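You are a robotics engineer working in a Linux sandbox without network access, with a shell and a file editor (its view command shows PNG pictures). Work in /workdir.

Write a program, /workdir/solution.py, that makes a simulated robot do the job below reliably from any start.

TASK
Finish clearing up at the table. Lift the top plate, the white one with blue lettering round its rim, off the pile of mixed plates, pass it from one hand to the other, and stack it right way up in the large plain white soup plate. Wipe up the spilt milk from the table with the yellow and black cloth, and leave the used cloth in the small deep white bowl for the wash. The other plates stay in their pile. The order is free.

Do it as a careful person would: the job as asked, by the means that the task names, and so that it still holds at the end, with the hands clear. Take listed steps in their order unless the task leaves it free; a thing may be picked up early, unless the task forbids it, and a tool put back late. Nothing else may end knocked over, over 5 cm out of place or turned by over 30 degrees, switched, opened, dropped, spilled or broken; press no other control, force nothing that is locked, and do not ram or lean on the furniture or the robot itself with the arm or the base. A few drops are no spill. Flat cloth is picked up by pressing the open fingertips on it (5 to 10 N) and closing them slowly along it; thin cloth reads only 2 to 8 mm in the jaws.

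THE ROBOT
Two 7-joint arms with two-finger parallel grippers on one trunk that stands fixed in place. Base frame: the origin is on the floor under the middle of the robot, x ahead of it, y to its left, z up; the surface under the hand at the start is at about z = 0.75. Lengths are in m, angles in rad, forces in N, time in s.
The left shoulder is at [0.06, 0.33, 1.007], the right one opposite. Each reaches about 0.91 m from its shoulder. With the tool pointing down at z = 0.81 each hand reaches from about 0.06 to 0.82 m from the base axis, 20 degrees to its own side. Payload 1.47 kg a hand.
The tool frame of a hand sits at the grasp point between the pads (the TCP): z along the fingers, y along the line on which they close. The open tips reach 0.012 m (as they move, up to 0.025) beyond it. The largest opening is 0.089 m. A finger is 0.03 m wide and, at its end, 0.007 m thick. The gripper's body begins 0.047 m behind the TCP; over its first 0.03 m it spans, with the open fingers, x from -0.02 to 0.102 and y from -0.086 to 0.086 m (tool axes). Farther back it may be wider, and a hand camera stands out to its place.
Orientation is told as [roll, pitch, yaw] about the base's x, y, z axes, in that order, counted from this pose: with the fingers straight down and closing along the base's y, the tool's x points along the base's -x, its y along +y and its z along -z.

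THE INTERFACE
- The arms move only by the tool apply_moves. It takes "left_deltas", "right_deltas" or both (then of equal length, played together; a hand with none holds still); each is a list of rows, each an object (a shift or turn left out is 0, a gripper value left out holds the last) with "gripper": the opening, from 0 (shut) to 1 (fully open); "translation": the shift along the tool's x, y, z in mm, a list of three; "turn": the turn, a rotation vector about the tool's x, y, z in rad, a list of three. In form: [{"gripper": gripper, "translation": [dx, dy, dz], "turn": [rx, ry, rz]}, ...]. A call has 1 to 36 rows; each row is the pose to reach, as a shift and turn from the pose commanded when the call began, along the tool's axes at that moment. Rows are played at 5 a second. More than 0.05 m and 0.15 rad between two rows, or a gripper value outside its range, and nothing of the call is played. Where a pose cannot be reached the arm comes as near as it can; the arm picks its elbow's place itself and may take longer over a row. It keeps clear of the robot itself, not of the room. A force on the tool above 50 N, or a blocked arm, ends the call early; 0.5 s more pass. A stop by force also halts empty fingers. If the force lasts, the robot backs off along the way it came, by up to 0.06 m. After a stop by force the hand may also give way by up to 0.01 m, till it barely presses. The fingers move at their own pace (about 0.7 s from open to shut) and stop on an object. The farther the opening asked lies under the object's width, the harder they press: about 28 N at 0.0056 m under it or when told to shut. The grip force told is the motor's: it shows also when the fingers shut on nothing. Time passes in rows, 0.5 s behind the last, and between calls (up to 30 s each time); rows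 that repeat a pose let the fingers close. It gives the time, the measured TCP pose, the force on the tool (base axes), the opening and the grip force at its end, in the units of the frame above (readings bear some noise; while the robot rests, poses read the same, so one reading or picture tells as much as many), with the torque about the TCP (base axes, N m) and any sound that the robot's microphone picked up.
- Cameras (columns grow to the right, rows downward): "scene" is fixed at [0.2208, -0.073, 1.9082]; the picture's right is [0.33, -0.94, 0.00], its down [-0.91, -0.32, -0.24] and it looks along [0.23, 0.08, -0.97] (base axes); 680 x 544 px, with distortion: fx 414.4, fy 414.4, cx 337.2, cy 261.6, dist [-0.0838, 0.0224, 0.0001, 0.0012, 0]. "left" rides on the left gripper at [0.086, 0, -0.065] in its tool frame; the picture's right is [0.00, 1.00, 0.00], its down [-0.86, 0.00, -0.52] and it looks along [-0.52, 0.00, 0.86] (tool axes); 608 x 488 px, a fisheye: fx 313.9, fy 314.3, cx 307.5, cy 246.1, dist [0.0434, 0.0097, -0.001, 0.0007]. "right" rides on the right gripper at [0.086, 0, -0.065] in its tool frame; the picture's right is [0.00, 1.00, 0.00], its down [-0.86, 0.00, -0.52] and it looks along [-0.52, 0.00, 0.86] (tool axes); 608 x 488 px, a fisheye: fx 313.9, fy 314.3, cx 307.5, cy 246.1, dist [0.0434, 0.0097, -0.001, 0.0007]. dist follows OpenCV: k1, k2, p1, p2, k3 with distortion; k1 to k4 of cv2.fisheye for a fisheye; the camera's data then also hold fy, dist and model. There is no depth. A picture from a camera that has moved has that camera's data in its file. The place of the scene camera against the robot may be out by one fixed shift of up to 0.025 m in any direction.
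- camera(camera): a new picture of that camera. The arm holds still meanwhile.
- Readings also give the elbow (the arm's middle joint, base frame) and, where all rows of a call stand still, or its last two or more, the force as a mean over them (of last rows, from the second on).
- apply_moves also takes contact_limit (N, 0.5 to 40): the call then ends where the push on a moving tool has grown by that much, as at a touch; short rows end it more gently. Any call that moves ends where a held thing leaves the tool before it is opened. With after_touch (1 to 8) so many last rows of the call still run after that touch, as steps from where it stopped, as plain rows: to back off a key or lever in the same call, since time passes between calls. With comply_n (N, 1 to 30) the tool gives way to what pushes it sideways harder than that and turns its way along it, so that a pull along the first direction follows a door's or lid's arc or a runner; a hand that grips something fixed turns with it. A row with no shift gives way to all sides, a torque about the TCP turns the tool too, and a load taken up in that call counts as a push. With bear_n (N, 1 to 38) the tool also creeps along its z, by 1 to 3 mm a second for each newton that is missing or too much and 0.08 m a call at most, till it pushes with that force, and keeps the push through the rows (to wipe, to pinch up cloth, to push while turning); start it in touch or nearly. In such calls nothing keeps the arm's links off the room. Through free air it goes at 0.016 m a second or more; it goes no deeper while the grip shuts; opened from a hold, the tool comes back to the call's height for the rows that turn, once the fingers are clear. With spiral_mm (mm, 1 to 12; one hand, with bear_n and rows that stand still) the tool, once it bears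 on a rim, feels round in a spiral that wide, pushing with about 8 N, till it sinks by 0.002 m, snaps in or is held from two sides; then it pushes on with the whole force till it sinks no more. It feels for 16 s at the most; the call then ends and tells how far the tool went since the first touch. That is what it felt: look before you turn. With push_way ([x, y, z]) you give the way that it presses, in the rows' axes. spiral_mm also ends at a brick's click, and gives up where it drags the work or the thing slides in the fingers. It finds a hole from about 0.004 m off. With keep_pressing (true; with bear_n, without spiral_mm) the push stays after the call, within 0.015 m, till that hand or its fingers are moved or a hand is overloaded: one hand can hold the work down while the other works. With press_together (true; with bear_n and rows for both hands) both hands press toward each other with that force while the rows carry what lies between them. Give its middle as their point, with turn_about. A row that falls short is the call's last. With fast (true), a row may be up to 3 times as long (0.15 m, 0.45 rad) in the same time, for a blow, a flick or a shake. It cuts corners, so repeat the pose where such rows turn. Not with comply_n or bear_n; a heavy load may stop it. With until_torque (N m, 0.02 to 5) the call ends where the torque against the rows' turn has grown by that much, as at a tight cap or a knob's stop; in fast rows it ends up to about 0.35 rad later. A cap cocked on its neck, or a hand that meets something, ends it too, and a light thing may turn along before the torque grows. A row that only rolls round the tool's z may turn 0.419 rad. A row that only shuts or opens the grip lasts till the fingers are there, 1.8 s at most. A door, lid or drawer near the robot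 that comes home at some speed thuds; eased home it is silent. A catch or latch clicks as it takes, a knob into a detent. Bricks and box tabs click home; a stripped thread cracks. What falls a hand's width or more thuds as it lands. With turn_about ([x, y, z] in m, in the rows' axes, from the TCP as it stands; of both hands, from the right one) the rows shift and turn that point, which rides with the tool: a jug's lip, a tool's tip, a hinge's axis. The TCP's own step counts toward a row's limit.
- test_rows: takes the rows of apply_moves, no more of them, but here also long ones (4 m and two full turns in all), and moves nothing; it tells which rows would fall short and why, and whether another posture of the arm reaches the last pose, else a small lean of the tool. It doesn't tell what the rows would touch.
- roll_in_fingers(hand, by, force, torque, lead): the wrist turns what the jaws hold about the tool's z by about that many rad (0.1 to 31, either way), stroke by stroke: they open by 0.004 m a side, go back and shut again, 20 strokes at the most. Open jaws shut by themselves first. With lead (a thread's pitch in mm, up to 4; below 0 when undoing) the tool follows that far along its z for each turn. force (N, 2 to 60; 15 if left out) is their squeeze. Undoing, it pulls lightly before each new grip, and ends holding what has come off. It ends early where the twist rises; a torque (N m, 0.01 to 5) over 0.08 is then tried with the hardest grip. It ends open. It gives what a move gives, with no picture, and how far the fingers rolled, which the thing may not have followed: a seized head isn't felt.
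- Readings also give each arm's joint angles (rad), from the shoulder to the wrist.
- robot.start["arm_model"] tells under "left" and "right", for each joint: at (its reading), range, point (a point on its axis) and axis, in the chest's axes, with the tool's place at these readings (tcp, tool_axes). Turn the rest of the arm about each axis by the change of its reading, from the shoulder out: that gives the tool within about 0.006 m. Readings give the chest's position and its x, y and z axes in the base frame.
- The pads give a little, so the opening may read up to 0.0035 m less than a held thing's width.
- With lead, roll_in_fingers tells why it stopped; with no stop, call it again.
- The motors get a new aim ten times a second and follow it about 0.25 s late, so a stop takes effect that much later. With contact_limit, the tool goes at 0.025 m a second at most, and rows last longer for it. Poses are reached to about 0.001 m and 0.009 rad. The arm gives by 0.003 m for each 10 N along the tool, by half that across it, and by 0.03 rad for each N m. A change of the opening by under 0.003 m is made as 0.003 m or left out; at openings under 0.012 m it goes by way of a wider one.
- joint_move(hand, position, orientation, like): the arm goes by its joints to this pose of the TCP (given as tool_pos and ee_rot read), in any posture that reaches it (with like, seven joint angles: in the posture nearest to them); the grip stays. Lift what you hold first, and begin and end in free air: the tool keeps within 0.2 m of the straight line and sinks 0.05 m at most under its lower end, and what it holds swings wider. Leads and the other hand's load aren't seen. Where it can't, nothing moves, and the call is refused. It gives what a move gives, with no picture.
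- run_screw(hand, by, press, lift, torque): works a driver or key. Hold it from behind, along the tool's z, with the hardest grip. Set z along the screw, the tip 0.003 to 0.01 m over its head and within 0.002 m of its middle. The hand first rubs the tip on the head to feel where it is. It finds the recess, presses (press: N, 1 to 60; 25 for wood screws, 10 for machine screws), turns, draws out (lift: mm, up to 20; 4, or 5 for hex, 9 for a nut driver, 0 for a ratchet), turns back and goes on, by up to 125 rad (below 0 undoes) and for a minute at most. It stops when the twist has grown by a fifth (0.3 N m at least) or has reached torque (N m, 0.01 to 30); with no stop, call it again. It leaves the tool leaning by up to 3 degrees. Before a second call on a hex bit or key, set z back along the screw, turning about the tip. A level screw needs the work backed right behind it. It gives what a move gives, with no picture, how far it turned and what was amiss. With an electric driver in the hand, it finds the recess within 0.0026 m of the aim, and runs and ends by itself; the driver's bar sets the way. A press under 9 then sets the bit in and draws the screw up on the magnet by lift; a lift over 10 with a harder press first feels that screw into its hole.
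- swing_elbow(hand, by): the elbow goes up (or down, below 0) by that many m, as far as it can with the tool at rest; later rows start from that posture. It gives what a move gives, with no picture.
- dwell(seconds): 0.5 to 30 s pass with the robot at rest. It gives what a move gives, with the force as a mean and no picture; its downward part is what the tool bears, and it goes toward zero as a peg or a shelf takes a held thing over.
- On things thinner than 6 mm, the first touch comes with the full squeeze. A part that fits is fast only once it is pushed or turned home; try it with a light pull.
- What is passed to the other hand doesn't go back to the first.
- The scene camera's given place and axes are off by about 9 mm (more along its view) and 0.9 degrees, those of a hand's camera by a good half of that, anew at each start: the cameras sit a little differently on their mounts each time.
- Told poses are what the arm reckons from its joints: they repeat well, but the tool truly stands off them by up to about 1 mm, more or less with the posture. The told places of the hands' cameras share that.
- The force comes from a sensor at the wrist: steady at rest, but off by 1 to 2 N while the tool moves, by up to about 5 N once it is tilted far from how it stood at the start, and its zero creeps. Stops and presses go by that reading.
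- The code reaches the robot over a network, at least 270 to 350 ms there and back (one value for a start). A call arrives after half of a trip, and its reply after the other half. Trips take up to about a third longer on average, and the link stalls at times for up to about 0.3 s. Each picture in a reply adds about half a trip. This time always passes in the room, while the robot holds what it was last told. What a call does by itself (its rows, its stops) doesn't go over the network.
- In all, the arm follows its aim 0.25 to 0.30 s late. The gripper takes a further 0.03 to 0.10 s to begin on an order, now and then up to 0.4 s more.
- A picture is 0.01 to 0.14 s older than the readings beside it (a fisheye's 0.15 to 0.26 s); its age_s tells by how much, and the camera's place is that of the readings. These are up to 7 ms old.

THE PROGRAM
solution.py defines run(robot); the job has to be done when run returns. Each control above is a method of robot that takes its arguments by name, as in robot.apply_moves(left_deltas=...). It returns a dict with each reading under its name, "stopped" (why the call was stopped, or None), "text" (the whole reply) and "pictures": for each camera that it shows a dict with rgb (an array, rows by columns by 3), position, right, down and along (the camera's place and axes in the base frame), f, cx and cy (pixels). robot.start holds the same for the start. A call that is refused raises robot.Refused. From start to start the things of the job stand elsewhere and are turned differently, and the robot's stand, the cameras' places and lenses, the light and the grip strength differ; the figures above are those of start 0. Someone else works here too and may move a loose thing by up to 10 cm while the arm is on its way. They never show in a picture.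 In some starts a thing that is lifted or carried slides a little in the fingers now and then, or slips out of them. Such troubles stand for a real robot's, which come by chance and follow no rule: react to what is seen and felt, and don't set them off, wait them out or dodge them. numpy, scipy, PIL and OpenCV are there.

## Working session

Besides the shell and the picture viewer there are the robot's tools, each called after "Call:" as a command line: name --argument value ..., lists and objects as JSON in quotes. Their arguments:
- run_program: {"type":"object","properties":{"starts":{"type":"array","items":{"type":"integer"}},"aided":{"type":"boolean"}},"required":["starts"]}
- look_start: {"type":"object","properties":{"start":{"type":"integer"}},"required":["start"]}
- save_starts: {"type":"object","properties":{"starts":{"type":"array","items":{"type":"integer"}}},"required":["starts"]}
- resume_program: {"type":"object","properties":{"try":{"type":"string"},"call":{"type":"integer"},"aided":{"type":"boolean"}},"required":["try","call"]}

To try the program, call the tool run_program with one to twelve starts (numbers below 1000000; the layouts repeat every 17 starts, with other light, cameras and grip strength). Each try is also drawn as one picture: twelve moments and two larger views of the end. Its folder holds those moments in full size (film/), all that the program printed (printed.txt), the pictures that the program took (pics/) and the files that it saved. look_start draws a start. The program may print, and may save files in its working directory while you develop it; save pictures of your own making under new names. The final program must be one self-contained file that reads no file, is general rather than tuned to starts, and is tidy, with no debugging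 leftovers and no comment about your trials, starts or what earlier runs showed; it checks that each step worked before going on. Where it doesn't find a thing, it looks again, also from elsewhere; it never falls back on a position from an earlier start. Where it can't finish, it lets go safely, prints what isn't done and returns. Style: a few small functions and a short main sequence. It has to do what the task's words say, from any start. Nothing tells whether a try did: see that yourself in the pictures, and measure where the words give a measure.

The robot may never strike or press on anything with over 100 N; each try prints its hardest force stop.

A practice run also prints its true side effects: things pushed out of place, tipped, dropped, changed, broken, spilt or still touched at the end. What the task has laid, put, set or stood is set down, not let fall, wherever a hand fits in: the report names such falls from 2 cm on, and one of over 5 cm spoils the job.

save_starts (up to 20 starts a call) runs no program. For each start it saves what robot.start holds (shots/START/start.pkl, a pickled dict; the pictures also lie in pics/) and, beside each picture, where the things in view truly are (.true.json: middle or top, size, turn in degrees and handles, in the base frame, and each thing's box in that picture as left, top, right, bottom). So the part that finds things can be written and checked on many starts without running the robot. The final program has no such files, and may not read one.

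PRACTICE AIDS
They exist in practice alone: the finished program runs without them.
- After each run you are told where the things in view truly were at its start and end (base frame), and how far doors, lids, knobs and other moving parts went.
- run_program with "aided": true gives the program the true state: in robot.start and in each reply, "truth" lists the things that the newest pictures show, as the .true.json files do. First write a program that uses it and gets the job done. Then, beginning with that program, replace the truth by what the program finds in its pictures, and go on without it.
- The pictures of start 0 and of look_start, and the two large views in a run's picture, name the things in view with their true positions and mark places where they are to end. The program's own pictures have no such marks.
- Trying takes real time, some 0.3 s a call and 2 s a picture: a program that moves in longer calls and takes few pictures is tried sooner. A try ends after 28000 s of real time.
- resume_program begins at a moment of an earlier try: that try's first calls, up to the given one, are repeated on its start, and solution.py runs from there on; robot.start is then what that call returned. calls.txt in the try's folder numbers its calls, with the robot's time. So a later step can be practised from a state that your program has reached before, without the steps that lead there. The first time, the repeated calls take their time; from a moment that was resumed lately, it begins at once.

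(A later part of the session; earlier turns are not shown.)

View /workdir/dev/a.png

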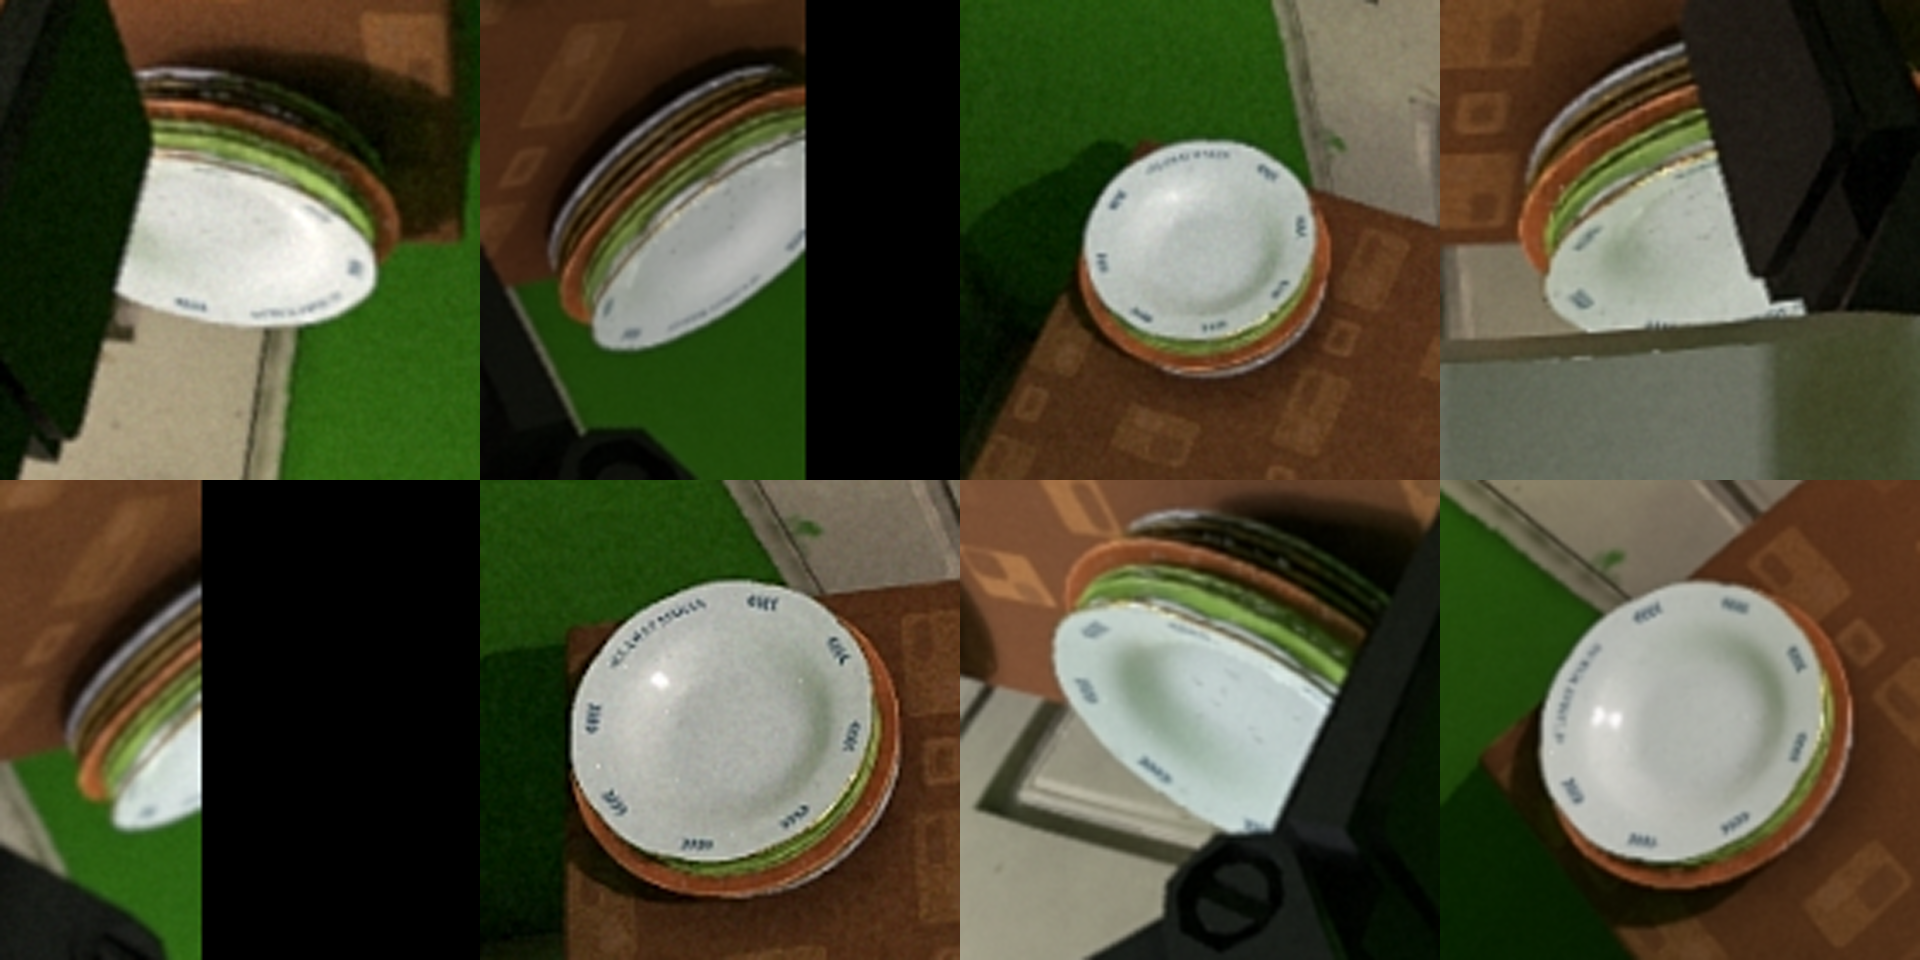

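```bash
cd /workdir; cat > dev/kin.py <<'EOF'
import numpy as np, pickle
from scipy.spatial.transform import Rotation as Rot
from scipy.optimize import least_squares
D=pickle.load(open('/workdir/shots/0/start.pkl','rb'))
CH=np.array([0,0,1.007])
def fk(side,q,pts=False):
    m=D['arm_model'][side]
    R=np.eye(3); t=np.zeros(3); P=[]
    for i in range(7):
        a=np.array(m['axis'][i]); p=np.array(m['point'][i])
        P.append(R@p+t+CH)
        Ri=Rot.from_rotvec(a*(q[i]-m['at'][i])).as_matrix()
        t=t+R@(p-Ri@p); R=R@Ri
    p=R@np.array(m['tcp'])+t+CH; Rt=R@np.array(m['tool_axes']).T
    return (p,Rt,np.array(P)) if pts else (p,Rt)
def ik(side,p,R,q0=None,w=0.003):
    m=D['arm_model'][side]; rg=np.array(m['range'])
    q0=np.array(m['at'] if q0 is None else q0)
    def f(q):
        pp,RR=fk(side,q)
        return np.r_[pp-p,0.2*Rot.from_matrix(RR@R.T).as_rotvec(),w*(q-q0)]
    r=least_squares(f,np.clip(q0,rg[:,0]+1e-3,rg[:,1]-1e-3),bounds=(rg[:,0],rg[:,1]))
    return r.x,np.linalg.norm(r.fun[:6])
def side_R(heading,dip,cam_left):
    z=np.array([np.cos(heading)*np.cos(dip),np.sin(heading)*np.cos(dip),-np.sin(dip)])
    x=np.array([-np.sin(heading),np.cos(heading),0])*(1 if cam_left else -1)
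    return np.c_[x,np.cross(z,x),z]
if __name__=='__main__':
    np.set_printoptions(precision=2,suppress=True,linewidth=200)
    rng=np.random.default_rng(0)
    for side,p,h in [('left',[.74,.437,.835],0),('left',[.74,.237,.835],0),('right',[.75,.01,.8],0),('right',[.78,-.06,.8],.8),('right',[.8,-.19,.8],0)]:
        for cl in (0,1):
            R=side_R(h,.35,cl); sols=[]
            q,e=ik(side,np.array(p),R); print(side,p,h,cl,q,round(e,4),fk(side,q,1)[2][[3,4]].ravel())
            for k in range(6):
                q,e=ik(side,np.array(p),R,np.array(D['arm_model'][side]['at'])+rng.normal(size=7)*[.5,.3,.5,.3,2,1,2]); print('     ',q,round(e,4),fk(side,q,1)[2][[3,4]].ravel())
EOF
python3 dev/kin.py; python3 -c "
import pickle
for s in range(17):
    d=pickle.load(open(f'shots/{s}/start.pkl','rb')); print(s,d['left_joint angles'],d['right_joint angles'],d['left_ee_rot'],d['right_ee_rot'])"
```

```text
left [0.74, 0.437, 0.835] 0 0 [-0.22  0.62  0.03  1.87  2.81  0.58  1.76] 0.0003 [0.27 0.37 1.21 0.53 0.42 0.99]
      [ 0.26  0.68 -0.49  1.9   2.78  0.68  2.1 ] 0.0006 [0.28 0.3  1.2  0.53 0.4  0.98]
      [-0.11  0.62 -0.09  1.87  2.81  0.6   1.84] 0.0003 [0.27 0.36 1.21 0.53 0.42 0.99]
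      [-0.32  0.63  0.14  1.86  2.83  0.57  1.69] 0.0003 [0.27 0.39 1.21 0.53 0.43 0.99]
      [-0.04  0.92 -0.3   1.93 -0.35 -0.98 -1.22] 0.0002 [0.32 0.35 1.15 0.48 0.46 0.85]
      [-0.02  0.63 -0.19  1.88  2.8   0.62  1.9 ] 0.0004 [0.27 0.34 1.21 0.53 0.41 0.99]
      [ 0.41  0.75 -0.66  1.91  2.79  0.72  2.22] 0.0003 [0.28 0.27 1.19 0.53 0.39 0.98]
left [0.74, 0.437, 0.835] 0 1 [-0.39  0.89  0.17  1.96 -0.29 -0.9   1.53] 0.0002 [0.3  0.42 1.15 0.48 0.43 0.85]
      [ 1.03  1.98 -1.51  2.    3.05  1.04  0.36] 0.0009 [0.24 0.13 0.89 0.5  0.37 0.9 ]
      [ 0.09  0.96 -0.47  1.91 -0.35 -1.01  2.07] 0.0001 [0.33 0.33 1.14 0.49 0.47 0.86]
      [ 0.57  1.6  -1.36  1.83 -0.22 -1.23  3.05] 0.0002 [0.33 0.22 0.99 0.51 0.51 0.91]
      [-0.57  0.67  0.4   1.85  2.87  0.52 -1.65] 0.0002 [0.26 0.43 1.21 0.53 0.44 0.99]
      [-0.18  0.62 -0.01  1.87  2.81  0.59 -1.35] 0.0002 [0.27 0.37 1.21 0.53 0.42 0.99]
      [-0.84  1.08  0.78  1.99 -0.1  -0.83  0.88] 0.0002 [0.27 0.51 1.11 0.49 0.39 0.86]
left [0.74, 0.237, 0.835] 0 0 [ 1.19  1.2  -1.13  1.83  3.05  0.47  2.74] 0.0009 [0.21 0.09 1.09 0.52 0.17 0.95]
      [-1.88 -1.37  1.91  1.84  2.98  0.49  3.  ] 0.0005 [0.19 0.07 1.05 0.51 0.16 0.93]
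      [ 1.19  1.19 -1.13  1.83  3.05  0.47  2.73] 0.0011 [0.21 0.09 1.09 0.52 0.17 0.95]
      [-1.86 -1.41  1.89  1.85  2.97  0.5   3.05] 0.0003 [0.19 0.06 1.04 0.51 0.16 0.93]
      [-1.86 -1.41  1.89  1.85  2.97  0.5   3.05] 0.0002 [0.19 0.06 1.04 0.51 0.16 0.93]
      [ 1.2   1.21 -1.14  1.84  3.05  0.47  2.75] 0.0005 [0.21 0.09 1.09 0.52 0.17 0.95]
      [-0.37  0.71  0.58  1.91 -2.82  0.69  1.  ] 0.0001 [0.28 0.38 1.2  0.53 0.28 0.98]
left [0.74, 0.237, 0.835] 0 1 [ 0.24  0.88 -0.01  1.97  0.27 -0.93  1.5 ] 0.0002 [0.31 0.27 1.15 0.48 0.23 0.85]
      [-2.13 -0.94  2.23  1.83 -3.05  0.47 -0.89] 0.0016 [0.23 0.14 1.15 0.53 0.19 0.97]
      [-1.08  2.06  1.48  2.    3.05  1.01  2.81] 0.0191 [0.23 0.53 0.87 0.49 0.3  0.87]
      [ 1.19  1.2  -1.13  1.83  3.05  0.47 -0.41] 0.0011 [0.21 0.09 1.09 0.52 0.17 0.95]
      [-0.11  0.95  0.44  1.93  0.32 -1.    1.11] 0.0002 [0.33 0.34 1.14 0.48 0.2  0.86]
      [-2.08 -1.5   1.85  1.99 -0.18 -0.87  3.05] 0.0002 [0.25 0.1  1.01 0.51 0.31 0.91]
      [ 1.19  1.2  -1.13  1.83  3.05  0.47 -0.4 ] 0.0009 [0.21 0.09 1.09 0.52 0.17 0.95]
right [0.75, 0.01, 0.8] 0 0 [ 0.93  1.06 -0.57  1.37 -1.97  0.36 -2.01] 0.0003 [ 0.25 -0.13  1.11  0.54 -0.02  0.95]
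      [ 1.1   1.21 -0.91  1.33 -1.81  0.15 -1.88] 0.0006 [ 0.23 -0.09  1.08  0.54 -0.01  0.95]
      [ 0.63  0.96 -0.12  1.42 -2.13  0.59 -2.18] 0.0004 [ 0.28 -0.18  1.13  0.54 -0.03  0.94]
      [ 0.84  1.01 -0.43  1.38 -2.02  0.43 -2.06] 0.0002 [ 0.26 -0.14  1.12  0.54 -0.03  0.95]
      [ 3.05 -1.84 -1.58  1.42  0.08 -1.16 -0.03] 0.0474 [ 0.35 -0.3   0.93  0.5   0.01  0.89]
      [ 0.58  0.95 -0.04  1.42 -2.16  0.62 -2.21] 0.0004 [ 0.29 -0.18  1.13  0.54 -0.04  0.94]
      [ 1.07  1.17 -0.83  1.34 -1.88  0.2  -1.88] 0.0007 [ 0.23 -0.1   1.09  0.54 -0.01  0.95]
right [0.75, 0.01, 0.8] 0 1 [ 1.26  1.52 -0.99  1.43  0.95 -0.24 -1.15] 0.0003 [ 0.19 -0.06  0.99  0.49 -0.02  0.82]
      [ 1.27  1.52 -1.02  1.48  0.75 -0.24 -0.94] 0.0002 [ 0.19 -0.06  1.    0.5  -0.03  0.83]
      [ 0.01  1.13  0.77  1.5  -2.49  0.99  0.58] 0.0001 [ 0.34 -0.29  1.1   0.53 -0.05  0.92]
      [ 0.56  1.36  0.35  1.02  0.96 -0.89 -2.46] 0.0003 [ 0.3  -0.16  1.02  0.5   0.07  0.84]
      [ 1.18  1.77 -1.41  0.85 -3.05 -0.3  -3.05] 0.0231 [ 0.22 -0.09  0.94  0.51  0.09  0.85]
      [ 1.13  1.58 -1.15  0.87  3.05 -0.29  3.05] 0.0027 [ 0.23 -0.09  0.98  0.52  0.09  0.89]
      [ 0.03  1.11  0.74  1.5  -2.47  0.97  0.6 ] 0.0002 [ 0.34 -0.29  1.1   0.53 -0.05  0.92]
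right [0.78, -0.06, 0.8] 0.8 0 [-0.34  1.57  1.16  0.92 -3.05 -0.25 -3.05] 0.0022 [ 0.35 -0.38  0.98  0.67 -0.28  0.89]
      [-0.34  1.57  1.16  0.92 -3.05 -0.25 -3.05] 0.0022 [ 0.35 -0.38  0.99  0.67 -0.28  0.89]
      [ 2.8  -1.57 -1.99  0.92 -3.05 -0.25 -3.05] 0.0022 [ 0.35 -0.38  0.98  0.67 -0.28  0.89]
      [ 0.86  1.16 -0.83  1.52  2.55  1.   -0.55] 0.0004 [ 0.27 -0.14  1.09  0.58 -0.17  0.92]
      [-0.01  1.3   0.2   1.16 -1.18 -0.66  2.13] 0.0005 [ 0.36 -0.32  1.04  0.63 -0.27  0.82]
      [ 2.8  -1.57 -1.99  0.92 -3.05 -0.24 -3.05] 0.0022 [ 0.35 -0.38  0.99  0.67 -0.28  0.89]
      [ 1.14  2.06 -1.67  1.57 -3.05  1.24  0.23] 0.0004 [ 0.22 -0.11  0.87  0.56 -0.18  0.87]
right [0.78, -0.06, 0.8] 0.8 1 [-0.44  1.49  1.    1.5  -0.68 -0.27 -2.23] 0.0004 [ 0.35 -0.41  1.    0.57 -0.21  0.83]
      [-0.36  1.57  1.04  0.99 -2.5  -0.24 -0.42] 0.0004 [ 0.35 -0.39  0.98  0.66 -0.28  0.86]
      [ 2.66 -1.54 -1.93  1.57  0.04 -0.26 -3.05] 0.0002 [ 0.34 -0.42  1.    0.56 -0.18  0.88]
      [ 0.47  0.96 -0.27  1.46  2.3   0.75  2.31] 0.0003 [ 0.31 -0.22  1.13  0.59 -0.18  0.94]
      [ 1.15  1.86 -1.52  1.57  3.05  1.24 -3.05] 0.0042 [ 0.22 -0.1   0.92  0.56 -0.17  0.88]
      [-0.46  1.51  1.09  1.55 -0.35 -0.27 -2.61] 0.0003 [ 0.34 -0.42  1.    0.56 -0.19  0.85]
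      [ 2.67 -1.52 -2.    1.56 -0.21 -0.26 -2.77] 0.0002 [ 0.34 -0.42  1.    0.56 -0.18  0.86]
right [0.8, -0.19, 0.8] 0 0 [ 0.98  1.64 -1.34  1.65 -0.19 -0.66 -3.05] 0.0003 [ 0.26 -0.12  0.97  0.57 -0.27  0.89]
      [ 2.37 -1.88 -1.66  1.66 -3.05  0.93  2.94] 0.0006 [ 0.3  -0.49  0.91  0.56 -0.26  0.87]
      [ 2.7  -1.11 -2.31  1.61 -2.79  0.75 -2.52] 0.0002 [ 0.33 -0.41  1.11  0.58 -0.25  0.93]
      [ 1.06  1.45 -1.14  1.42  3.05  0.28 -0.22] 0.001 [ 0.24 -0.1   1.02  0.57 -0.12  0.9 ]
      [ 2.37 -1.78 -1.78  1.65  3.05  0.9  -3.05] 0.0258 [ 0.3  -0.49  0.94  0.56 -0.27  0.85]
      [ 0.46  0.91 -0.3   1.5  -2.74  0.44 -1.62] 0.0002 [ 0.3  -0.23  1.15  0.59 -0.19  0.96]
      [ 0.51  0.93 -0.37  1.49 -2.75  0.42 -1.56] 0.0002 [ 0.3  -0.22  1.14  0.59 -0.19  0.96]
right [0.8, -0.19, 0.8] 0 1 [ 0.57  1.16 -0.41  1.62  0.33 -0.71 -1.32] 0.0002 [ 0.31 -0.19  1.08  0.54 -0.21  0.82]
      [ 2.37 -1.88 -1.66  1.66 -3.05  0.93 -0.2 ] 0.0006 [ 0.3  -0.49  0.91  0.56 -0.26  0.87]
      [ 0.44  1.12 -0.2   1.59  0.39 -0.75 -1.56] 0.0003 [ 0.32 -0.22  1.09  0.54 -0.19  0.81]
      [ 0.5   1.14 -0.3   1.6   0.37 -0.73 -1.46] 0.0004 [ 0.32 -0.21  1.08  0.54 -0.2   0.81]
      [ 1.06  1.45 -1.14  1.42  3.05  0.27  2.92] 0.0012 [ 0.24 -0.1   1.02  0.57 -0.12  0.9 ]
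      [ 1.16  1.72 -1.35  1.45  2.86  0.33 -2.82] 0.0005 [ 0.22 -0.09  0.95  0.56 -0.12  0.86]
      [ 1.12  1.6  -1.26  1.43  2.94  0.3  -3.05] 0.0004 [ 0.23 -0.09  0.98  0.57 -0.11  0.88]
0 [-0.949, -0.265, 0.134, 1.967, 0.037, 1.436, 2.318] [1.508, -0.361, -0.895, 1.976, -0.284, 1.405, -2.447] [0.0, 0.0, 0.0] [0.0, -0.001, -0.002]
1 [-0.948, -0.267, 0.138, 2.126, 0.038, 1.281, 2.314] [1.471, -0.431, -0.859, 1.991, -0.325, 1.449, -2.438] [0.0, 0.0, -0.002] [0.0, -0.002, -0.002]
2 [-0.148, 0.143, -0.504, 1.658, 0.07, 1.358, 2.475] [1.487, -0.73, -0.901, 2.059, -0.55, 1.587, -2.419] [0.0, 0.0, -0.002] [0.0, 0.0, 0.0]
3 [-0.724, -0.253, -0.056, 2.21, -0.014, 1.183, 2.367] [1.438, -0.497, -0.833, 2.042, -0.361, 1.457, -2.429] [0.0, -0.002, -0.002] [0.0, 0.002, 0.0]
4 [-0.742, -0.25, -0.054, 2.218, -0.014, 1.173, 2.353] [0.838, -0.33, -0.194, 2.049, -0.065, 1.419, -2.478] [0.0, 0.0, 0.0] [-0.002, 0.0, 0.0]
5 [0.504, 0.054, 0.117, 1.881, -0.007, 1.206, -2.519] [1.295, -0.726, -0.744, 2.199, -0.468, 1.527, -2.426] [0.0, 0.0, 0.0] [0.0, 0.0, -0.002]
6 [-0.637, 0.143, -0.061, 1.812, 0.009, 1.187, 2.442] [1.372, -0.609, -0.801, 2.149, -0.426, 1.456, -2.417] [0.0, 0.0, 0.0] [-0.002, 0.0, 0.0]
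7 [-0.649, 0.134, -0.058, 1.773, 0.009, 1.234, 2.433] [1.785, -0.871, -1.189, 1.979, -0.789, 1.576, -2.374] [0.0, 0.0, 0.0] [0.0, 0.0, -0.002]
8 [0.021, 0.154, -0.564, 1.751, 0.086, 1.264, 2.578] [1.339, -0.44, -1.133, 2.094, -0.414, 1.271, -2.766] [0.0, 0.0, 0.0] [0.0, 0.0, 0.0]
9 [-0.618, 0.147, -0.061, 1.827, 0.01, 1.169, 2.461] [1.635, -0.799, -1.033, 2.131, -0.665, 1.513, -2.323] [0.0, 0.0, 0.002] [0.0, 0.0, 0.0]
10 [-0.944, -0.271, 0.136, 2.037, 0.037, 1.372, 2.321] [1.414, -0.545, -0.824, 2.1, -0.394, 1.442, -2.421] [0.0, 0.0, 0.0] [0.0, -0.002, 0.0]
11 [-1.3, -0.354, 0.703, 2.149, 0.236, 1.276, 2.443] [1.136, -0.539, -0.829, 2.171, -0.396, 1.37, -2.674] [0.0, 0.0, -0.002] [0.0, 0.0, 0.0]
12 [-1.323, -0.354, 0.674, 2.082, 0.223, 1.346, 2.409] [-1.025, -0.328, 0.773, 2.244, 0.25, 1.15, 2.758] [0.002, 0.002, -0.002] [0.002, 0.002, 0.001]
13 [-0.237, 0.148, -0.398, 1.787, 0.061, 1.218, 2.489] [1.145, -0.431, -0.677, 2.227, -0.278, 1.269, -2.541] [0.0, 0.0, 0.002] [0.0, 0.0, 0.0]
14 [-0.663, 0.136, -0.059, 1.777, 0.01, 1.23, 2.417] [1.592, -0.595, -1.103, 2.154, -0.541, 1.323, -2.428] [-0.003, 0.0, 0.002] [0.002, 0.0, 0.0]
15 [-0.501, 0.133, -0.243, 1.728, 0.035, 1.286, 2.391] [1.482, -0.435, -0.881, 2.047, -0.335, 1.389, -2.429] [-0.003, 0.0, 0.0] [0.002, -0.002, 0.0]
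16 [-0.841, -0.272, 0.176, 2.061, 0.049, 1.349, 2.459] [1.346, -0.672, -0.744, 2.086, -0.438, 1.581, -2.424] [0.0, 0.0, -0.002] [0.0, -0.003, -0.002]
```

```bash
cd /workdir; cat > dev/lib.py <<'EOF'
import numpy as np, cv2, pickle
from scipy.spatial.transform import Rotation as Rot
np.set_printoptions(precision=4, suppress=True, linewidth=200)
DOWN = np.diag([-1.0, 1.0, -1.0])
UP = np.array([0, 0, 1.0])

def side_R(heading, dip, cam_left):
    z = np.array([np.cos(heading) * np.cos(dip), np.sin(heading) * np.cos(dip), -np.sin(dip)])
    x = np.array([-np.sin(heading), np.cos(heading), 0]) * (1 if cam_left else -1)
    return np.c_[x, np.cross(z, x), z]

def down_R(yaw=0.0, pitch=0.0):
    return Rot.from_euler('yz', [pitch, yaw]).as_matrix() @ DOWN

def rpy(R):
    return [float(v) for v in Rot.from_matrix(R @ DOWN).as_euler('xyz')]

class Rig:
    def __init__(self, robot):
        self.robot = robot
        self.last = robot.start
        self.n = 0
    def call(self, name, **kw):
        r = getattr(self.robot, name)(**kw)
        if 'left_tool_pos' in r or 'right_tool_pos' in r:
            self.last = {**self.last, **r}
        return r
    def pose(self, side):
        return (np.array(self.last[side + '_tool_pos']),
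                Rot.from_euler('xyz', self.last[side + '_ee_rot']).as_matrix() @ DOWN)
    def rows(self, side, poses, grip=None):
        p0, R0 = self.pose(side)
        out = []
        for p, R in poses:
            row = {'translation': [float(v) for v in R0.T @ (p - p0) * 1000],
                   'turn': [float(v) for v in Rot.from_matrix(R0.T @ R).as_rotvec()]}
            if grip is not None:
                row['gripper'] = float(grip)
            out.append(row)
        return out
    def line(self, side, p, R=None, step=0.03, turn=0.12):
        p0, R0 = self.pose(side)
        R = R0 if R is None else R
        p = np.array(p, float)
        w = Rot.from_matrix(R0.T @ R).as_rotvec()
        n = int(max(1, np.ceil(np.linalg.norm(p - p0) / step), np.ceil(np.linalg.norm(w) / turn)))
        return [(p0 + (p - p0) * k / n, R0 @ Rot.from_rotvec(w * k / n).as_matrix()) for k in range(1, n + 1)]
    def move(self, side, p, R=None, grip=None, step=0.03, turn=0.12, **kw):
        poses = self.line(side, p, R, step, turn)
        while poses:
            r = self.call('apply_moves', **{side + '_deltas': self.rows(side, poses[:36], grip)}, **kw)
            poses = poses[36:]
            if r['stopped']:
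                break
        self.show(side, r)
        return r
    def grip(self, side, g):
        r = self.call('apply_moves', **{side + '_deltas': [{'gripper': float(g)}] * 2})
        self.show(side, r)
        return r
    def jump(self, side, p, R, like=None):
        kw = {} if like is None else {'like': [float(v) for v in like]}
        r = self.call('joint_move', hand=side, position=[float(v) for v in p], orientation=rpy(R), **kw)
        self.show(side, r)
        return r
    def show(self, side, r):
        L = self.last
        print(f"t={L['time_s']} {side} p={L[side+'_tool_pos']} rot={L[side+'_ee_rot']} F={L[side+'_force']} T={L[side+'_torque']} w={L[side+'_grip_width']} gf={L[side+'_gripper_force']} q={L[side+'_joint angles']} stop={r['stopped']} pics={list(r.get('pictures') or [])}")
    def shot(self, cam, name=None):
        r = self.call('camera', camera=cam)
        pic = r['pictures'][cam]
        self.n += 1
        pickle.dump({'pic': pic, 'last': {k: v for k, v in self.last.items() if k != 'pictures'}, 'truth': r.get('truth')}, open(f"{name or 's'}_{self.n:02d}_{cam}.pkl", 'wb'))
        return pic
EOF
cat > dev/e1.py <<'EOF'

def run(robot):
    g = Rig(robot)
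    T = {t['name']: t for t in robot.start['truth']} if isinstance(robot.start['truth'], list) else robot.start['truth']
    print(T)
    c = np.array(T['lettered plate']['centre'])
    r = g.move('left', [c[0] - 0.12, c[1], 1.02], down_R())
    print(r['text']); print(r.keys())
    r = g.call('camera', camera='left'); print(r['text']); print(r.keys())
    r = g.call('test_rows', left_deltas=g.rows('left', [(np.array([1.2, .4, 1.0]), down_R())])); print(r)
    g.move('left', [0.55, c[1], 1.05], down_R())
    g.jump('left', [0.6, c[1], 1.0], side_R(0, 0.35, False), [-0.22, 0.62, 0.03, 1.87, 2.81, 0.58, 1.76])
    g.shot('scene')
    for x, z in [(0.66, 0.92), (0.66, 0.86), (0.70, 0.85)]:
        g.move('left', [x, c[1] + 0.04, z], side_R(0, 0.35, False))
        g.shot('left')
    g.move('left', [0.69, c[1] + 0.06, 0.83], side_R(0, 0.35, False), grip=0.3)
    g.shot('left')
    g.shot('scene')
    g.move('right', [0.45, 0.1, 0.95], down_R(1.0))
    g.shot('right')
    g.move('right', [0.5, 0.2, 0.9], down_R(1.0))
    g.shot('right')
    g.move('left', [0.6, c[1], 1.0])
EOF
cat dev/lib.py dev/e1.py > solution.py
```

```text
(no output)
```

Call:
run_program --starts '[0]' --aided true

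```text
start 0: the program ran to its end; ended at 28 s after 20 calls; force stops 0; side effects: none; picture: runs/002_start0/film.png
truly, at the start (base frame, m): lettered plate middle [0.832, 0.437, 0.821], turned -90.0 degrees; large soup plate middle [0.84, 0.01, 0.769], turned 160.0 degrees; microfibre cloth middle [0.665, -0.087, 0.768], its own corners [[0.556, -0.054, 0.755], [0.665, -0.09, 0.753], [0.713, -0.127, 0.753], [0.667, -0.09, 0.791]], 31% lying open; cereal bowl middle [0.331, -0.302, 0.784], turned -108.0 degrees; hanging loop middle [0.704, -0.155, 0.753]
truly, at the end (base frame, m): lettered plate middle [0.832, 0.437, 0.821], turned -90.0 degrees; large soup plate middle [0.84, 0.01, 0.769], turned 160.0 degrees; microfibre cloth middle [0.665, -0.087, 0.768], its own corners [[0.556, -0.054, 0.755], [0.665, -0.09, 0.753], [0.713, -0.127, 0.753], [0.667, -0.09, 0.791]], 31% lying open; cereal bowl middle [0.331, -0.302, 0.784], turned -108.0 degrees; flowered plate middle [0.831, 0.436, 0.813], turned -78.0 degrees; ribbed plate middle [0.83, 0.437, 0.806], turned -115.0 degrees; ribbed plate middle [0.829, 0.438, 0.8], turned -50.0 degrees; plastic plate middle [0.83, 0.439, 0.794], turned -90.0 degrees; glazed plate middle [0.831, 0.438, 0.784], turned -15.0 degrees; glazed plate middle [0.831, 0.438, 0.775], turned -70.0 degrees; small soup plate middle [0.832, 0.437, 0.766], turned -90.0 degrees; hanging loop middle [0.704, -0.155, 0.753]
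truly, parts that move: door handle turns from 0 (shut) to 40 (open) degrees: -0 at the start, -0 to -0 on the way, -0 at the end
208, 0.208, 0.034], 'yaw': -15.0, 'tilt': 0, 'foot_top_z': [0.767, 0.801]}, {'name': 'glazed plate', 'centre': [0.831, 0.438, 0.775], 'size': [0.208, 0.208, 0.034], 'yaw': -70.0, 'tilt': 0, 'foot_top_z': [0.758, 0.792]}, {'name': 'small soup plate', 'centre': [0.832, 0.437, 0.766], 'size': [0.203, 0.203, 0.033], 'yaw': -90.0, 'tilt': 0, 'foot_top_z': [0.75, 0.783]}, {'name': 'door handle', 'centre': [1.068, 0.331, 1.03], 'handles': [[1.002, 0.301, 1.03]], 'moves': 'turns', 'axis': [1.0, 0.0, 0.0], 'pivot': [1.05, 0.369, 1.03], 'now': -0.0, 'shut_open': [0.0, 40.0]}, {'name': 'hanging loop', 'centre': [0.704, -0.155, 0.753], 'corners': [[0.722, -0.141, 0.754], [0.719, -0.133, 0.756], [0.684, -0.164, 0.752], [0.699, -0.172, 0.752]], 'top_z': 0.756}], 'pictures': {}}
t=6.6 left p=[0.5496, 0.4377, 1.0507] rot=[0.0, -0.002, 0.0] F=[-0.3, 0.0, 0.3] T=[0.0, -0.03, 0.01] w=0.0887 gf=0.0 q=[-0.548, 0.077, 0.347, 1.716, -0.026, 1.353, 2.946] stop=None pics=[]
t=10.5 left p=[0.5998, 0.4378, 0.9999] rot=[-1.224, -0.002, 1.567] F=[-0.4, 0.2, 0.2] T=[0.0, 0.01, -0.02] w=0.0887 gf=0.1 q=[-0.379, -0.096, 0.157, 2.353, 2.55, 0.396, 2.061] stop=None pics=[]
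t=12.6 left p=[0.6601, 0.4772, 0.9197] rot=[-1.216, 0.0, 1.574] F=[-0.3, 0.1, 0.2] T=[0.0, 0.0, 0.0] w=0.0887 gf=0.0 q=[-0.405, 0.262, 0.115, 2.154, 2.608, 0.532, 1.911] stop=None pics=[]
t=14.3 left p=[0.6608, 0.4757, 0.861] rot=[-1.227, -0.003, 1.573] F=[-0.5, 0.1, -0.2] T=[0.0, -0.07, -0.02] w=0.0887 gf=0.0 q=[-0.363, 0.394, 0.056, 2.168, 2.681, 0.677, 1.81] stop=None pics=[]
t=16.1 left p=[0.699, 0.4763, 0.849] rot=[-1.216, 0.002, 1.572] F=[-0.1, 0.1, -0.2] T=[0.0, -0.01, 0.0] w=0.0887 gf=0.0 q=[-0.34, 0.511, 0.061, 2.009, 2.691, 0.623, 1.815] stop=None pics=[]
t=18.2 left p=[0.6903, 0.4979, 0.8297] rot=[-1.224, 0.005, 1.569] F=[-0.4, 0.2, 0.0] T=[0.0, -0.01, -0.01] w=0.0267 gf=0.0 q=[-0.382, 0.552, 0.049, 2.019, 2.634, 0.691, 1.834] stop=None pics=[]
t=22.4 right p=[0.4504, 0.1003, 0.9502] rot=[-0.002, 0.002, 1.0] F=[0.2, 0.3, -0.2] T=[-0.02, 0.03, 0.0] w=0.0887 gf=0.1 q=[0.192, 0.518, 0.822, 1.566, -0.398, 1.234, -3.058] stop=None pics=[]
t=24.7 right p=[0.4991, 0.2001, 0.8992] rot=[-0.002, 0.004, 1.0] F=[-0.1, 0.3, -0.4] T=[-0.02, -0.02, 0.0] w=0.0887 gf=0.0 q=[0.581, 0.986, 0.67, 0.883, -0.553, 1.419, -3.053] stop=None pics=[]
t=27.6 left p=[0.6007, 0.4368, 1.0] rot=[-1.223, 0.005, 1.567] F=[-0.2, 0.1, 0.0] T=[0.0, 0.0, -0.01] w=0.0267 gf=0.0 q=[-0.34, -0.094, 0.122, 2.349, 2.552, 0.393, 2.065] stop=None pics=[]
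```

```bash
cd /workdir; ls -R runs/002_start0; cut -c1-3000 runs/002_start0/printed.txt | head -70; cat runs/002_start0/calls.txt | cut -c1-200
```

```text
runs/002_start0:
calls.txt
film
film.png
pics
printed.txt
s_01_scene.pkl
s_02_left.pkl
s_03_left.pkl
s_04_left.pkl
s_05_left.pkl
s_06_scene.pkl
s_07_right.pkl
s_08_right.pkl
solution.py

runs/002_start0/film:
00_0s.png
01_7s.png
02_7s.png
03_11s.png
04_11s.png
05_16s.png
06_16s.png
07_19s.png
08_19s.png
09_25s.png
10_25s.png
11_28s.png

runs/002_start0/pics:
000_left.json
000_left.png
000_right.json
000_right.png
000_scene.json
000_scene.png
002_left.json
002_left.png
007_scene.json
007_scene.png
009_left.json
009_left.png
011_left.json
011_left.png
014_left.json
014_left.png
016_left.json
016_left.png
017_scene.json
017_scene.png
019_right.json
019_right.png
022_right.json
022_right.png
{'lettered plate': {'name': 'lettered plate', 'centre': [0.832, 0.437, 0.821], 'size': [0.204, 0.204, 0.035], 'yaw': -90.0, 'tilt': 0, 'foot_top_z': [0.803, 0.839]}, 'large soup plate': {'name': 'large soup plate', 'centre': [0.84, 0.01, 0.769], 'size': [0.233, 0.233, 0.038], 'yaw': 160.0, 'tilt': 0, 'foot_top_z': [0.75, 0.788]}, 'microfibre cloth': {'name': 'microfibre cloth', 'centre': [0.665, -0.087, 0.768], 'corners': [[0.749, -0.08, 0.758], [0.59, -0.027, 0.768], [0.556, -0.054, 0.755], [0.656, -0.157, 0.777]], 'top_z': 0.8, 'own_corners': [[0.556, -0.054, 0.755], [0.665, -0.09, 0.753], [0.713, -0.127, 0.753], [0.667, -0.09, 0.791]], 'lies_open': 0.31}, 'cereal bowl': {'name': 'cereal bowl', 'centre': [0.331, -0.302, 0.784], 'size': [0.15, 0.148, 0.068], 'yaw': -108.0, 'tilt': 0, 'foot_top_z': [0.75, 0.818]}, 'hanging loop': {'name': 'hanging loop', 'centre': [0.704, -0.155, 0.753], 'corners': [[0.722, -0.141, 0.754], [0.719,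 -0.133, 0.756], [0.684, -0.164, 0.752], [0.699, -0.172, 0.752]], 'top_z': 0.756}}
t=3.6 left p=[0.7121, 0.4364, 1.0197] rot=[0.0, 0.002, -0.002] F=[0.2, 0.1, -0.3] T=[-0.03, 0.01, 0.0] w=0.0887 gf=0.0 q=[-0.3, 0.819, 0.344, 0.721, -0.248, 1.634, 3.065] stop=None pics=[]
time_s: 3.6
left_tool_pos: [0.7121, 0.4364, 1.0197]
left_ee_rot: [0.0, 0.002, -0.002]
left_force: [0.2, 0.1, -0.3]
left_torque: [-0.03, 0.01, 0.0]
left_grip_width: 0.0887
left_gripper_force: 0.0
left_joint angles: [-0.3, 0.819, 0.344, 0.721, -0.248, 1.634, 3.065]
left_elbow: [0.3019, 0.3858, 1.171]
right_tool_pos: [0.438, -0.1497, 1.0629]
right_ee_rot: [0.0, -0.001, -0.002]
right_force: [0.0, -0.2, -0.1]
right_torque: [0.03, -0.02, -0.01]
right_grip_width: 0.0887
right_gripper_force: 0.0
right_joint angles: [1.508, -0.361, -0.895, 1.976, -0.284, 1.403, -2.447]
right_elbow: [0.0959, -0.4062, 1.293]
left joints allow a turn about the tool's z of: [6.283, 0.0]
chest position: [0.0, 0.0, 1.0071]
chest axes: [[1.0, -0.0001, 0.0], [0.0001, 1.0, 0.0], [0.0, 0.0, 1.0]]
dict_keys(['stopped', 'text', 'time_s', 'left_tool_pos', 'left_ee_rot', 'left_force', 'left_torque', 'left_grip_width', 'left_gripper_force', 'left_joint angles', 'left_elbow', 'right_tool_pos', 'right_ee_rot', 'right_force', 'right_torque', 'right_grip_width', 'right_gripper_force', 'right_joint angles', 'right_elbow', "left joints allow a turn about the tool's z of", 'chest position', 'chest axes', 'truth', 'pictures'])
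taken
dict_keys(['stopped', 'text', 'taken', 'truth', 'pictures'])
{'stopped': None, 'text': 'left hand would fall short: row 1 (row 1: the arm is stretched; short by 0.479 m and 0.0 rad; no clear posture reaches the last pose from here)', 'left hand would fall short': 'row 1 (row 1: the arm is stretched; short by 0.479 m and 0.0 rad; no clear posture reaches the last pose from here)', 'truth': [{'name': 'lettered plate', 'centre': [0.832, 0.437, 0.821], 'size': [0.204, 0.204, 0.035], 'yaw': -90.0, 'tilt': 0, 'foot_top_z': [0.803, 0.839]}, {'name': 'large soup plate', 'centre': [0.84, 0.01, 0.769], 'size': [0.233, 0.233, 0.038], 'yaw': 160.0, 'tilt': 0, 'foot_top_z': [0.75, 0.788]}, {'name': 'microfibre cloth', 'centre': [0.665, -0.087, 0.768], 'corners': [[0.749, -0.08, 0.758], [0.59, -0.027, 0.768], [0.556, -0.054, 0.755], [0.656, -0.157, 0.777]], 'top_z': 0.8, 'own_corners': [[0.556, -0.054, 0.755], [0.665, -0.09, 0.753], [0.713, -0.127, 0.753], [0.667, -0.09, 0.791]], 'lies_open': 0.31}, {'name': 'cereal bowl', 'centre': [0.331, -0.302, 0.784], 'size': [0.15, 0.148, 0.068], 'yaw': -108.0, 'tilt': 0, 'foot_top_z': [0.75, 0.818]}, {'name': 'flowered plate', 'centre': [0.831, 0.436, 0.813], 'size': [0.19, 0.19, 0.036], 'yaw': -78.0, 'tilt': 0, 'foot_top_z': [0.795, 0.831]}, {'name': 'ribbed plate', 'centre': [0.83, 0.437, 0.806], 'size': [0.196, 0.196, 0.034], 'yaw': -115.0, 'tilt': 0, 'foot_top_z': [0.789, 0.824]}, {'name': 'ribbed plate', 'centre': [0.829, 0.438, 0.8], 'size': [0.196, 0.196, 0.034], 'yaw': -50.0, 'tilt': 0, 'foot_top_z': [0.782, 0.817]}, {'name': 'plastic plate', 'centre': [0.83, 0.439, 0.794], 'size': [0.221, 0.221, 0.035], 'yaw': -90.0, 'tilt': 0, 'foot_top_z': [0.776, 0.812]}, {'name': 'glazed plate', 'centre': [0.831, 0.438, 0.784], 'size': [0.208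, 0.208, 0.034], 'yaw': -15.0, 'tilt': 0, 'foot_top_z': [0.767, 0.801]}, {'name': 'glazed plate', 'centre': [0.831, 0.438, 0.775], 'size': [0.208, 0.208, 0.034], 'yaw': -70.0, 'tilt': 0, 'foot_top_z': [0.758, 0.792]}, {'name': 'small soup plate', 'centre': [0.832, 0.437, 0.766], 'size': [0.203, 0.203, 0.033], 'yaw': -90.0, 'tilt': 0, 'foot_top_z': [0.75, 0.783]}, {'name': 'door handle', 'centre': [1.068, 0.331, 1.03], 'handles': [[1.002, 0.301, 1.03]], 'moves': 'turns', 'axis': [1.0, 0.0, 0.0], 'pivot': [1.05, 0.369, 1.03], 'now': -0.0, 'shut_open': [0.0, 40.0]}, {'name': 'hanging loop', 'centre': [0.704, -0.155, 0.753], 'corners': [[0.722, -0.141, 0.754], [0.719, -0.133, 0.756], [0.684, -0.164, 0.752], [0.699, -0.172, 0.752]], 'top_z': 0.756}], 'pictures': {}}
t=6.6 left p=[0.5496, 0.4377, 1.0507] rot=[0.0, -0.002, 0.0] F=[-0.3, 0.0, 0.3] T=[0.0, -0.03, 0.01] w=0.0887 gf=0.0 q=[-0.548, 0.077, 0.347, 1.716, -0.026, 1.353, 2.946] stop=None pics=[]
t=10.5 left p=[0.5998, 0.4378, 0.9999] rot=[-1.224, -0.002, 1.567] F=[-0.4, 0.2, 0.2] T=[0.0, 0.01, -0.02] w=0.0887 gf=0.1 q=[-0.379, -0.096, 0.157, 2.353, 2.55, 0.396, 2.061] stop=None pics=[]
t=12.6 left p=[0.6601, 0.4772, 0.9197] rot=[-1.216, 0.0, 1.574] F=[-0.3, 0.1, 0.2] T=[0.0, 0.0, 0.0] w=0.0887 gf=0.0 q=[-0.405, 0.262, 0.115, 2.154, 2.608, 0.532, 1.911] stop=None pics=[]
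t=14.3 left p=[0.6608, 0.4757, 0.861] rot=[-1.227, -0.003, 1.573] F=[-0.5, 0.1, -0.2] T=[0.0, -0.07, -0.02] w=0.0887 gf=0.0 q=[-0.363, 0.394, 0.056, 2.168, 2.681, 0.677, 1.81] stop=None pics=[]
t=16.1 left p=[0.699, 0.4763, 0.849] rot=[-1.216, 0.002, 1.572] F=[-0.1, 0.1, -0.2] T=[0.0, -0.01, 0.0] w=0.0887 gf=0.0 q=[-0.34, 0.511, 0.061, 2.009, 2.691, 0.623, 1.815] stop=None pics=[]
t=18.2 left p=[0.6903, 0.4979, 0.8297] rot=[-1.224, 0.005, 1.569] F=[-0.4, 0.2, 0.0] T=[0.0, -0.01, -0.01] w=0.0267 gf=0.0 q=[-0.382, 0.552, 0.049, 2.019, 2.634, 0.691, 1.834] stop=None pics=[]
t=22.4 right p=[0.4504, 0.1003, 0.9502] rot=[-0.002, 0.002, 1.0] F=[0.2, 0.3, -0.2] T=[-0.02, 0.03, 0.0] w=0.0887 gf=0.1 q=[0.192, 0.518, 0.822, 1.566, -0.398, 1.234, -3.058] stop=None pics=[]
t=24.7 right p=[0.4991, 0.2001, 0.8992] rot=[-0.002, 0.004, 1.0] F=[-0.1, 0.3, -0.4] T=[-0.02, -0.02, 0.0] w=0.0887 gf=0.0 q=[0.581, 0.986, 0.67, 0.883, -0.553, 1.419, -3.053] stop=None pics=[]
t=27.6 left p=[0.6007, 0.4368, 1.0] rot=[-1.223, 0.005, 1.567] F=[-0.2, 0.1, 0.0] T=[0.0, 0.0, -0.01] w=0.0267 gf=0.0 q=[-0.34, -0.094, 0.122, 2.349, 2.552, 0.393, 2.065] stop=None pics=[]
1 3.6 s apply_moves
2 3.9 s camera
3 4.4 s test_rows
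4 6.6 s apply_moves
5 10.5 s joint_move
6 10.8 s camera
7 12.6 s apply_moves
8 12.9 s camera
9 14.3 s apply_moves
10 14.6 s camera
11 16.1 s apply_moves
12 16.4 s camera
13 18.2 s apply_moves
14 18.5 s camera
15 18.9 s camera
16 22.4 s apply_moves
17 22.6 s camera
18 24.7 s apply_moves
19 25.0 s camera
20 27.6 s apply_moves
```

View /workdir/runs/002_start0/film.png

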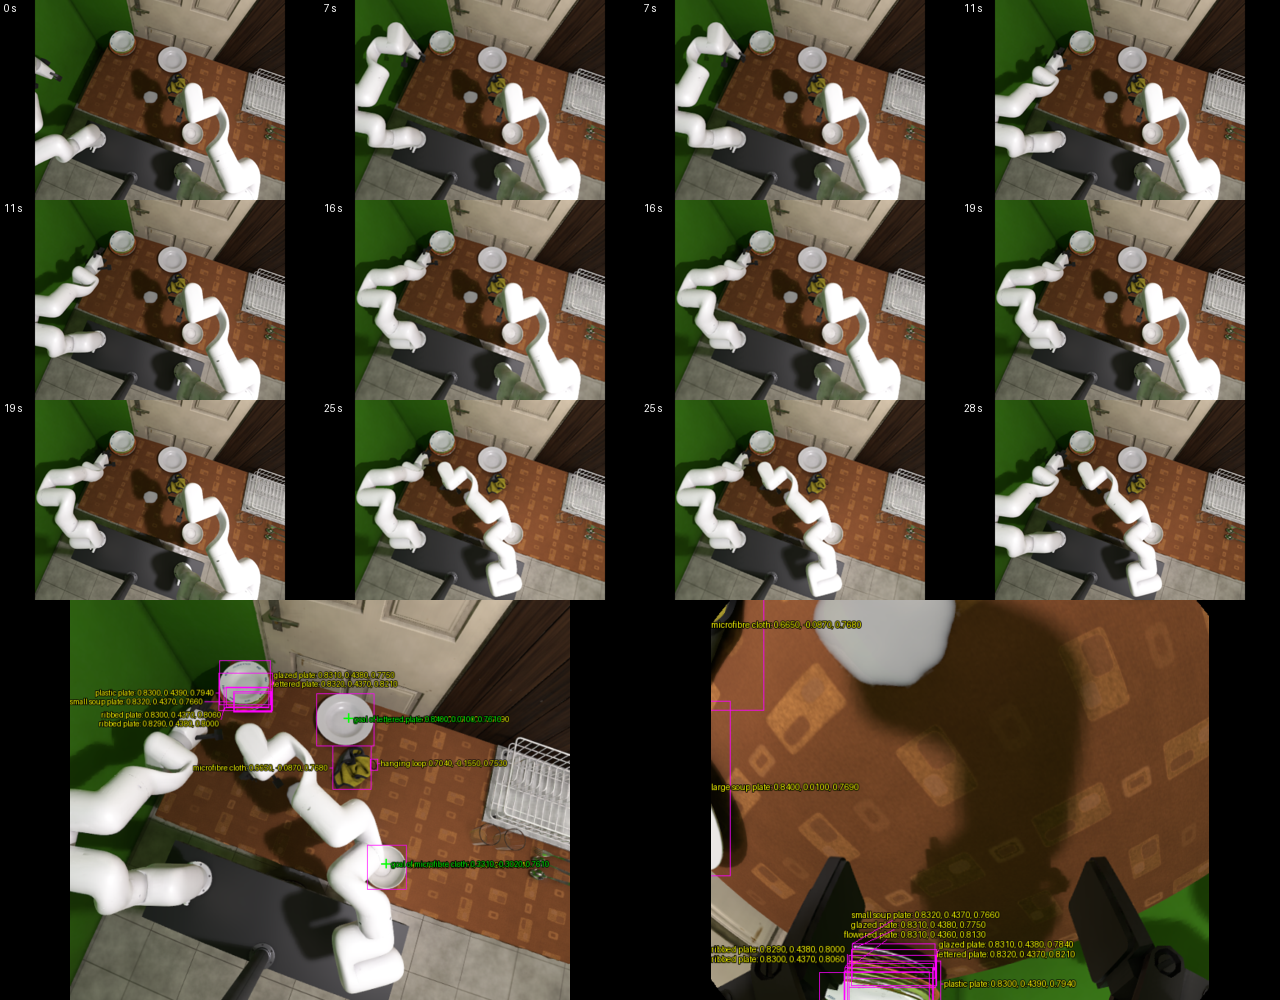

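```bash
cd /workdir; python3 -c "
import cv2, numpy as np
P='runs/002_start0/pics/'
ims=[cv2.rotate(cv2.imread(P+n+'.png'),cv2.ROTATE_90_CLOCKWISE) for n in ['009_left','011_left','014_left','016_left']]
cv2.imwrite('dev/a.png',np.hstack(ims))
cv2.imwrite('dev/b.png',cv2.resize(ims[2][100:508,50:488],None,fx=3,fy=3,interpolation=cv2.INTER_CUBIC))
cv2.imwrite('dev/c.png',cv2.resize(ims[3][100:508,50:488],None,fx=3,fy=3,interpolation=cv2.INTER_CUBIC))
"
```

```text
(no output)
```

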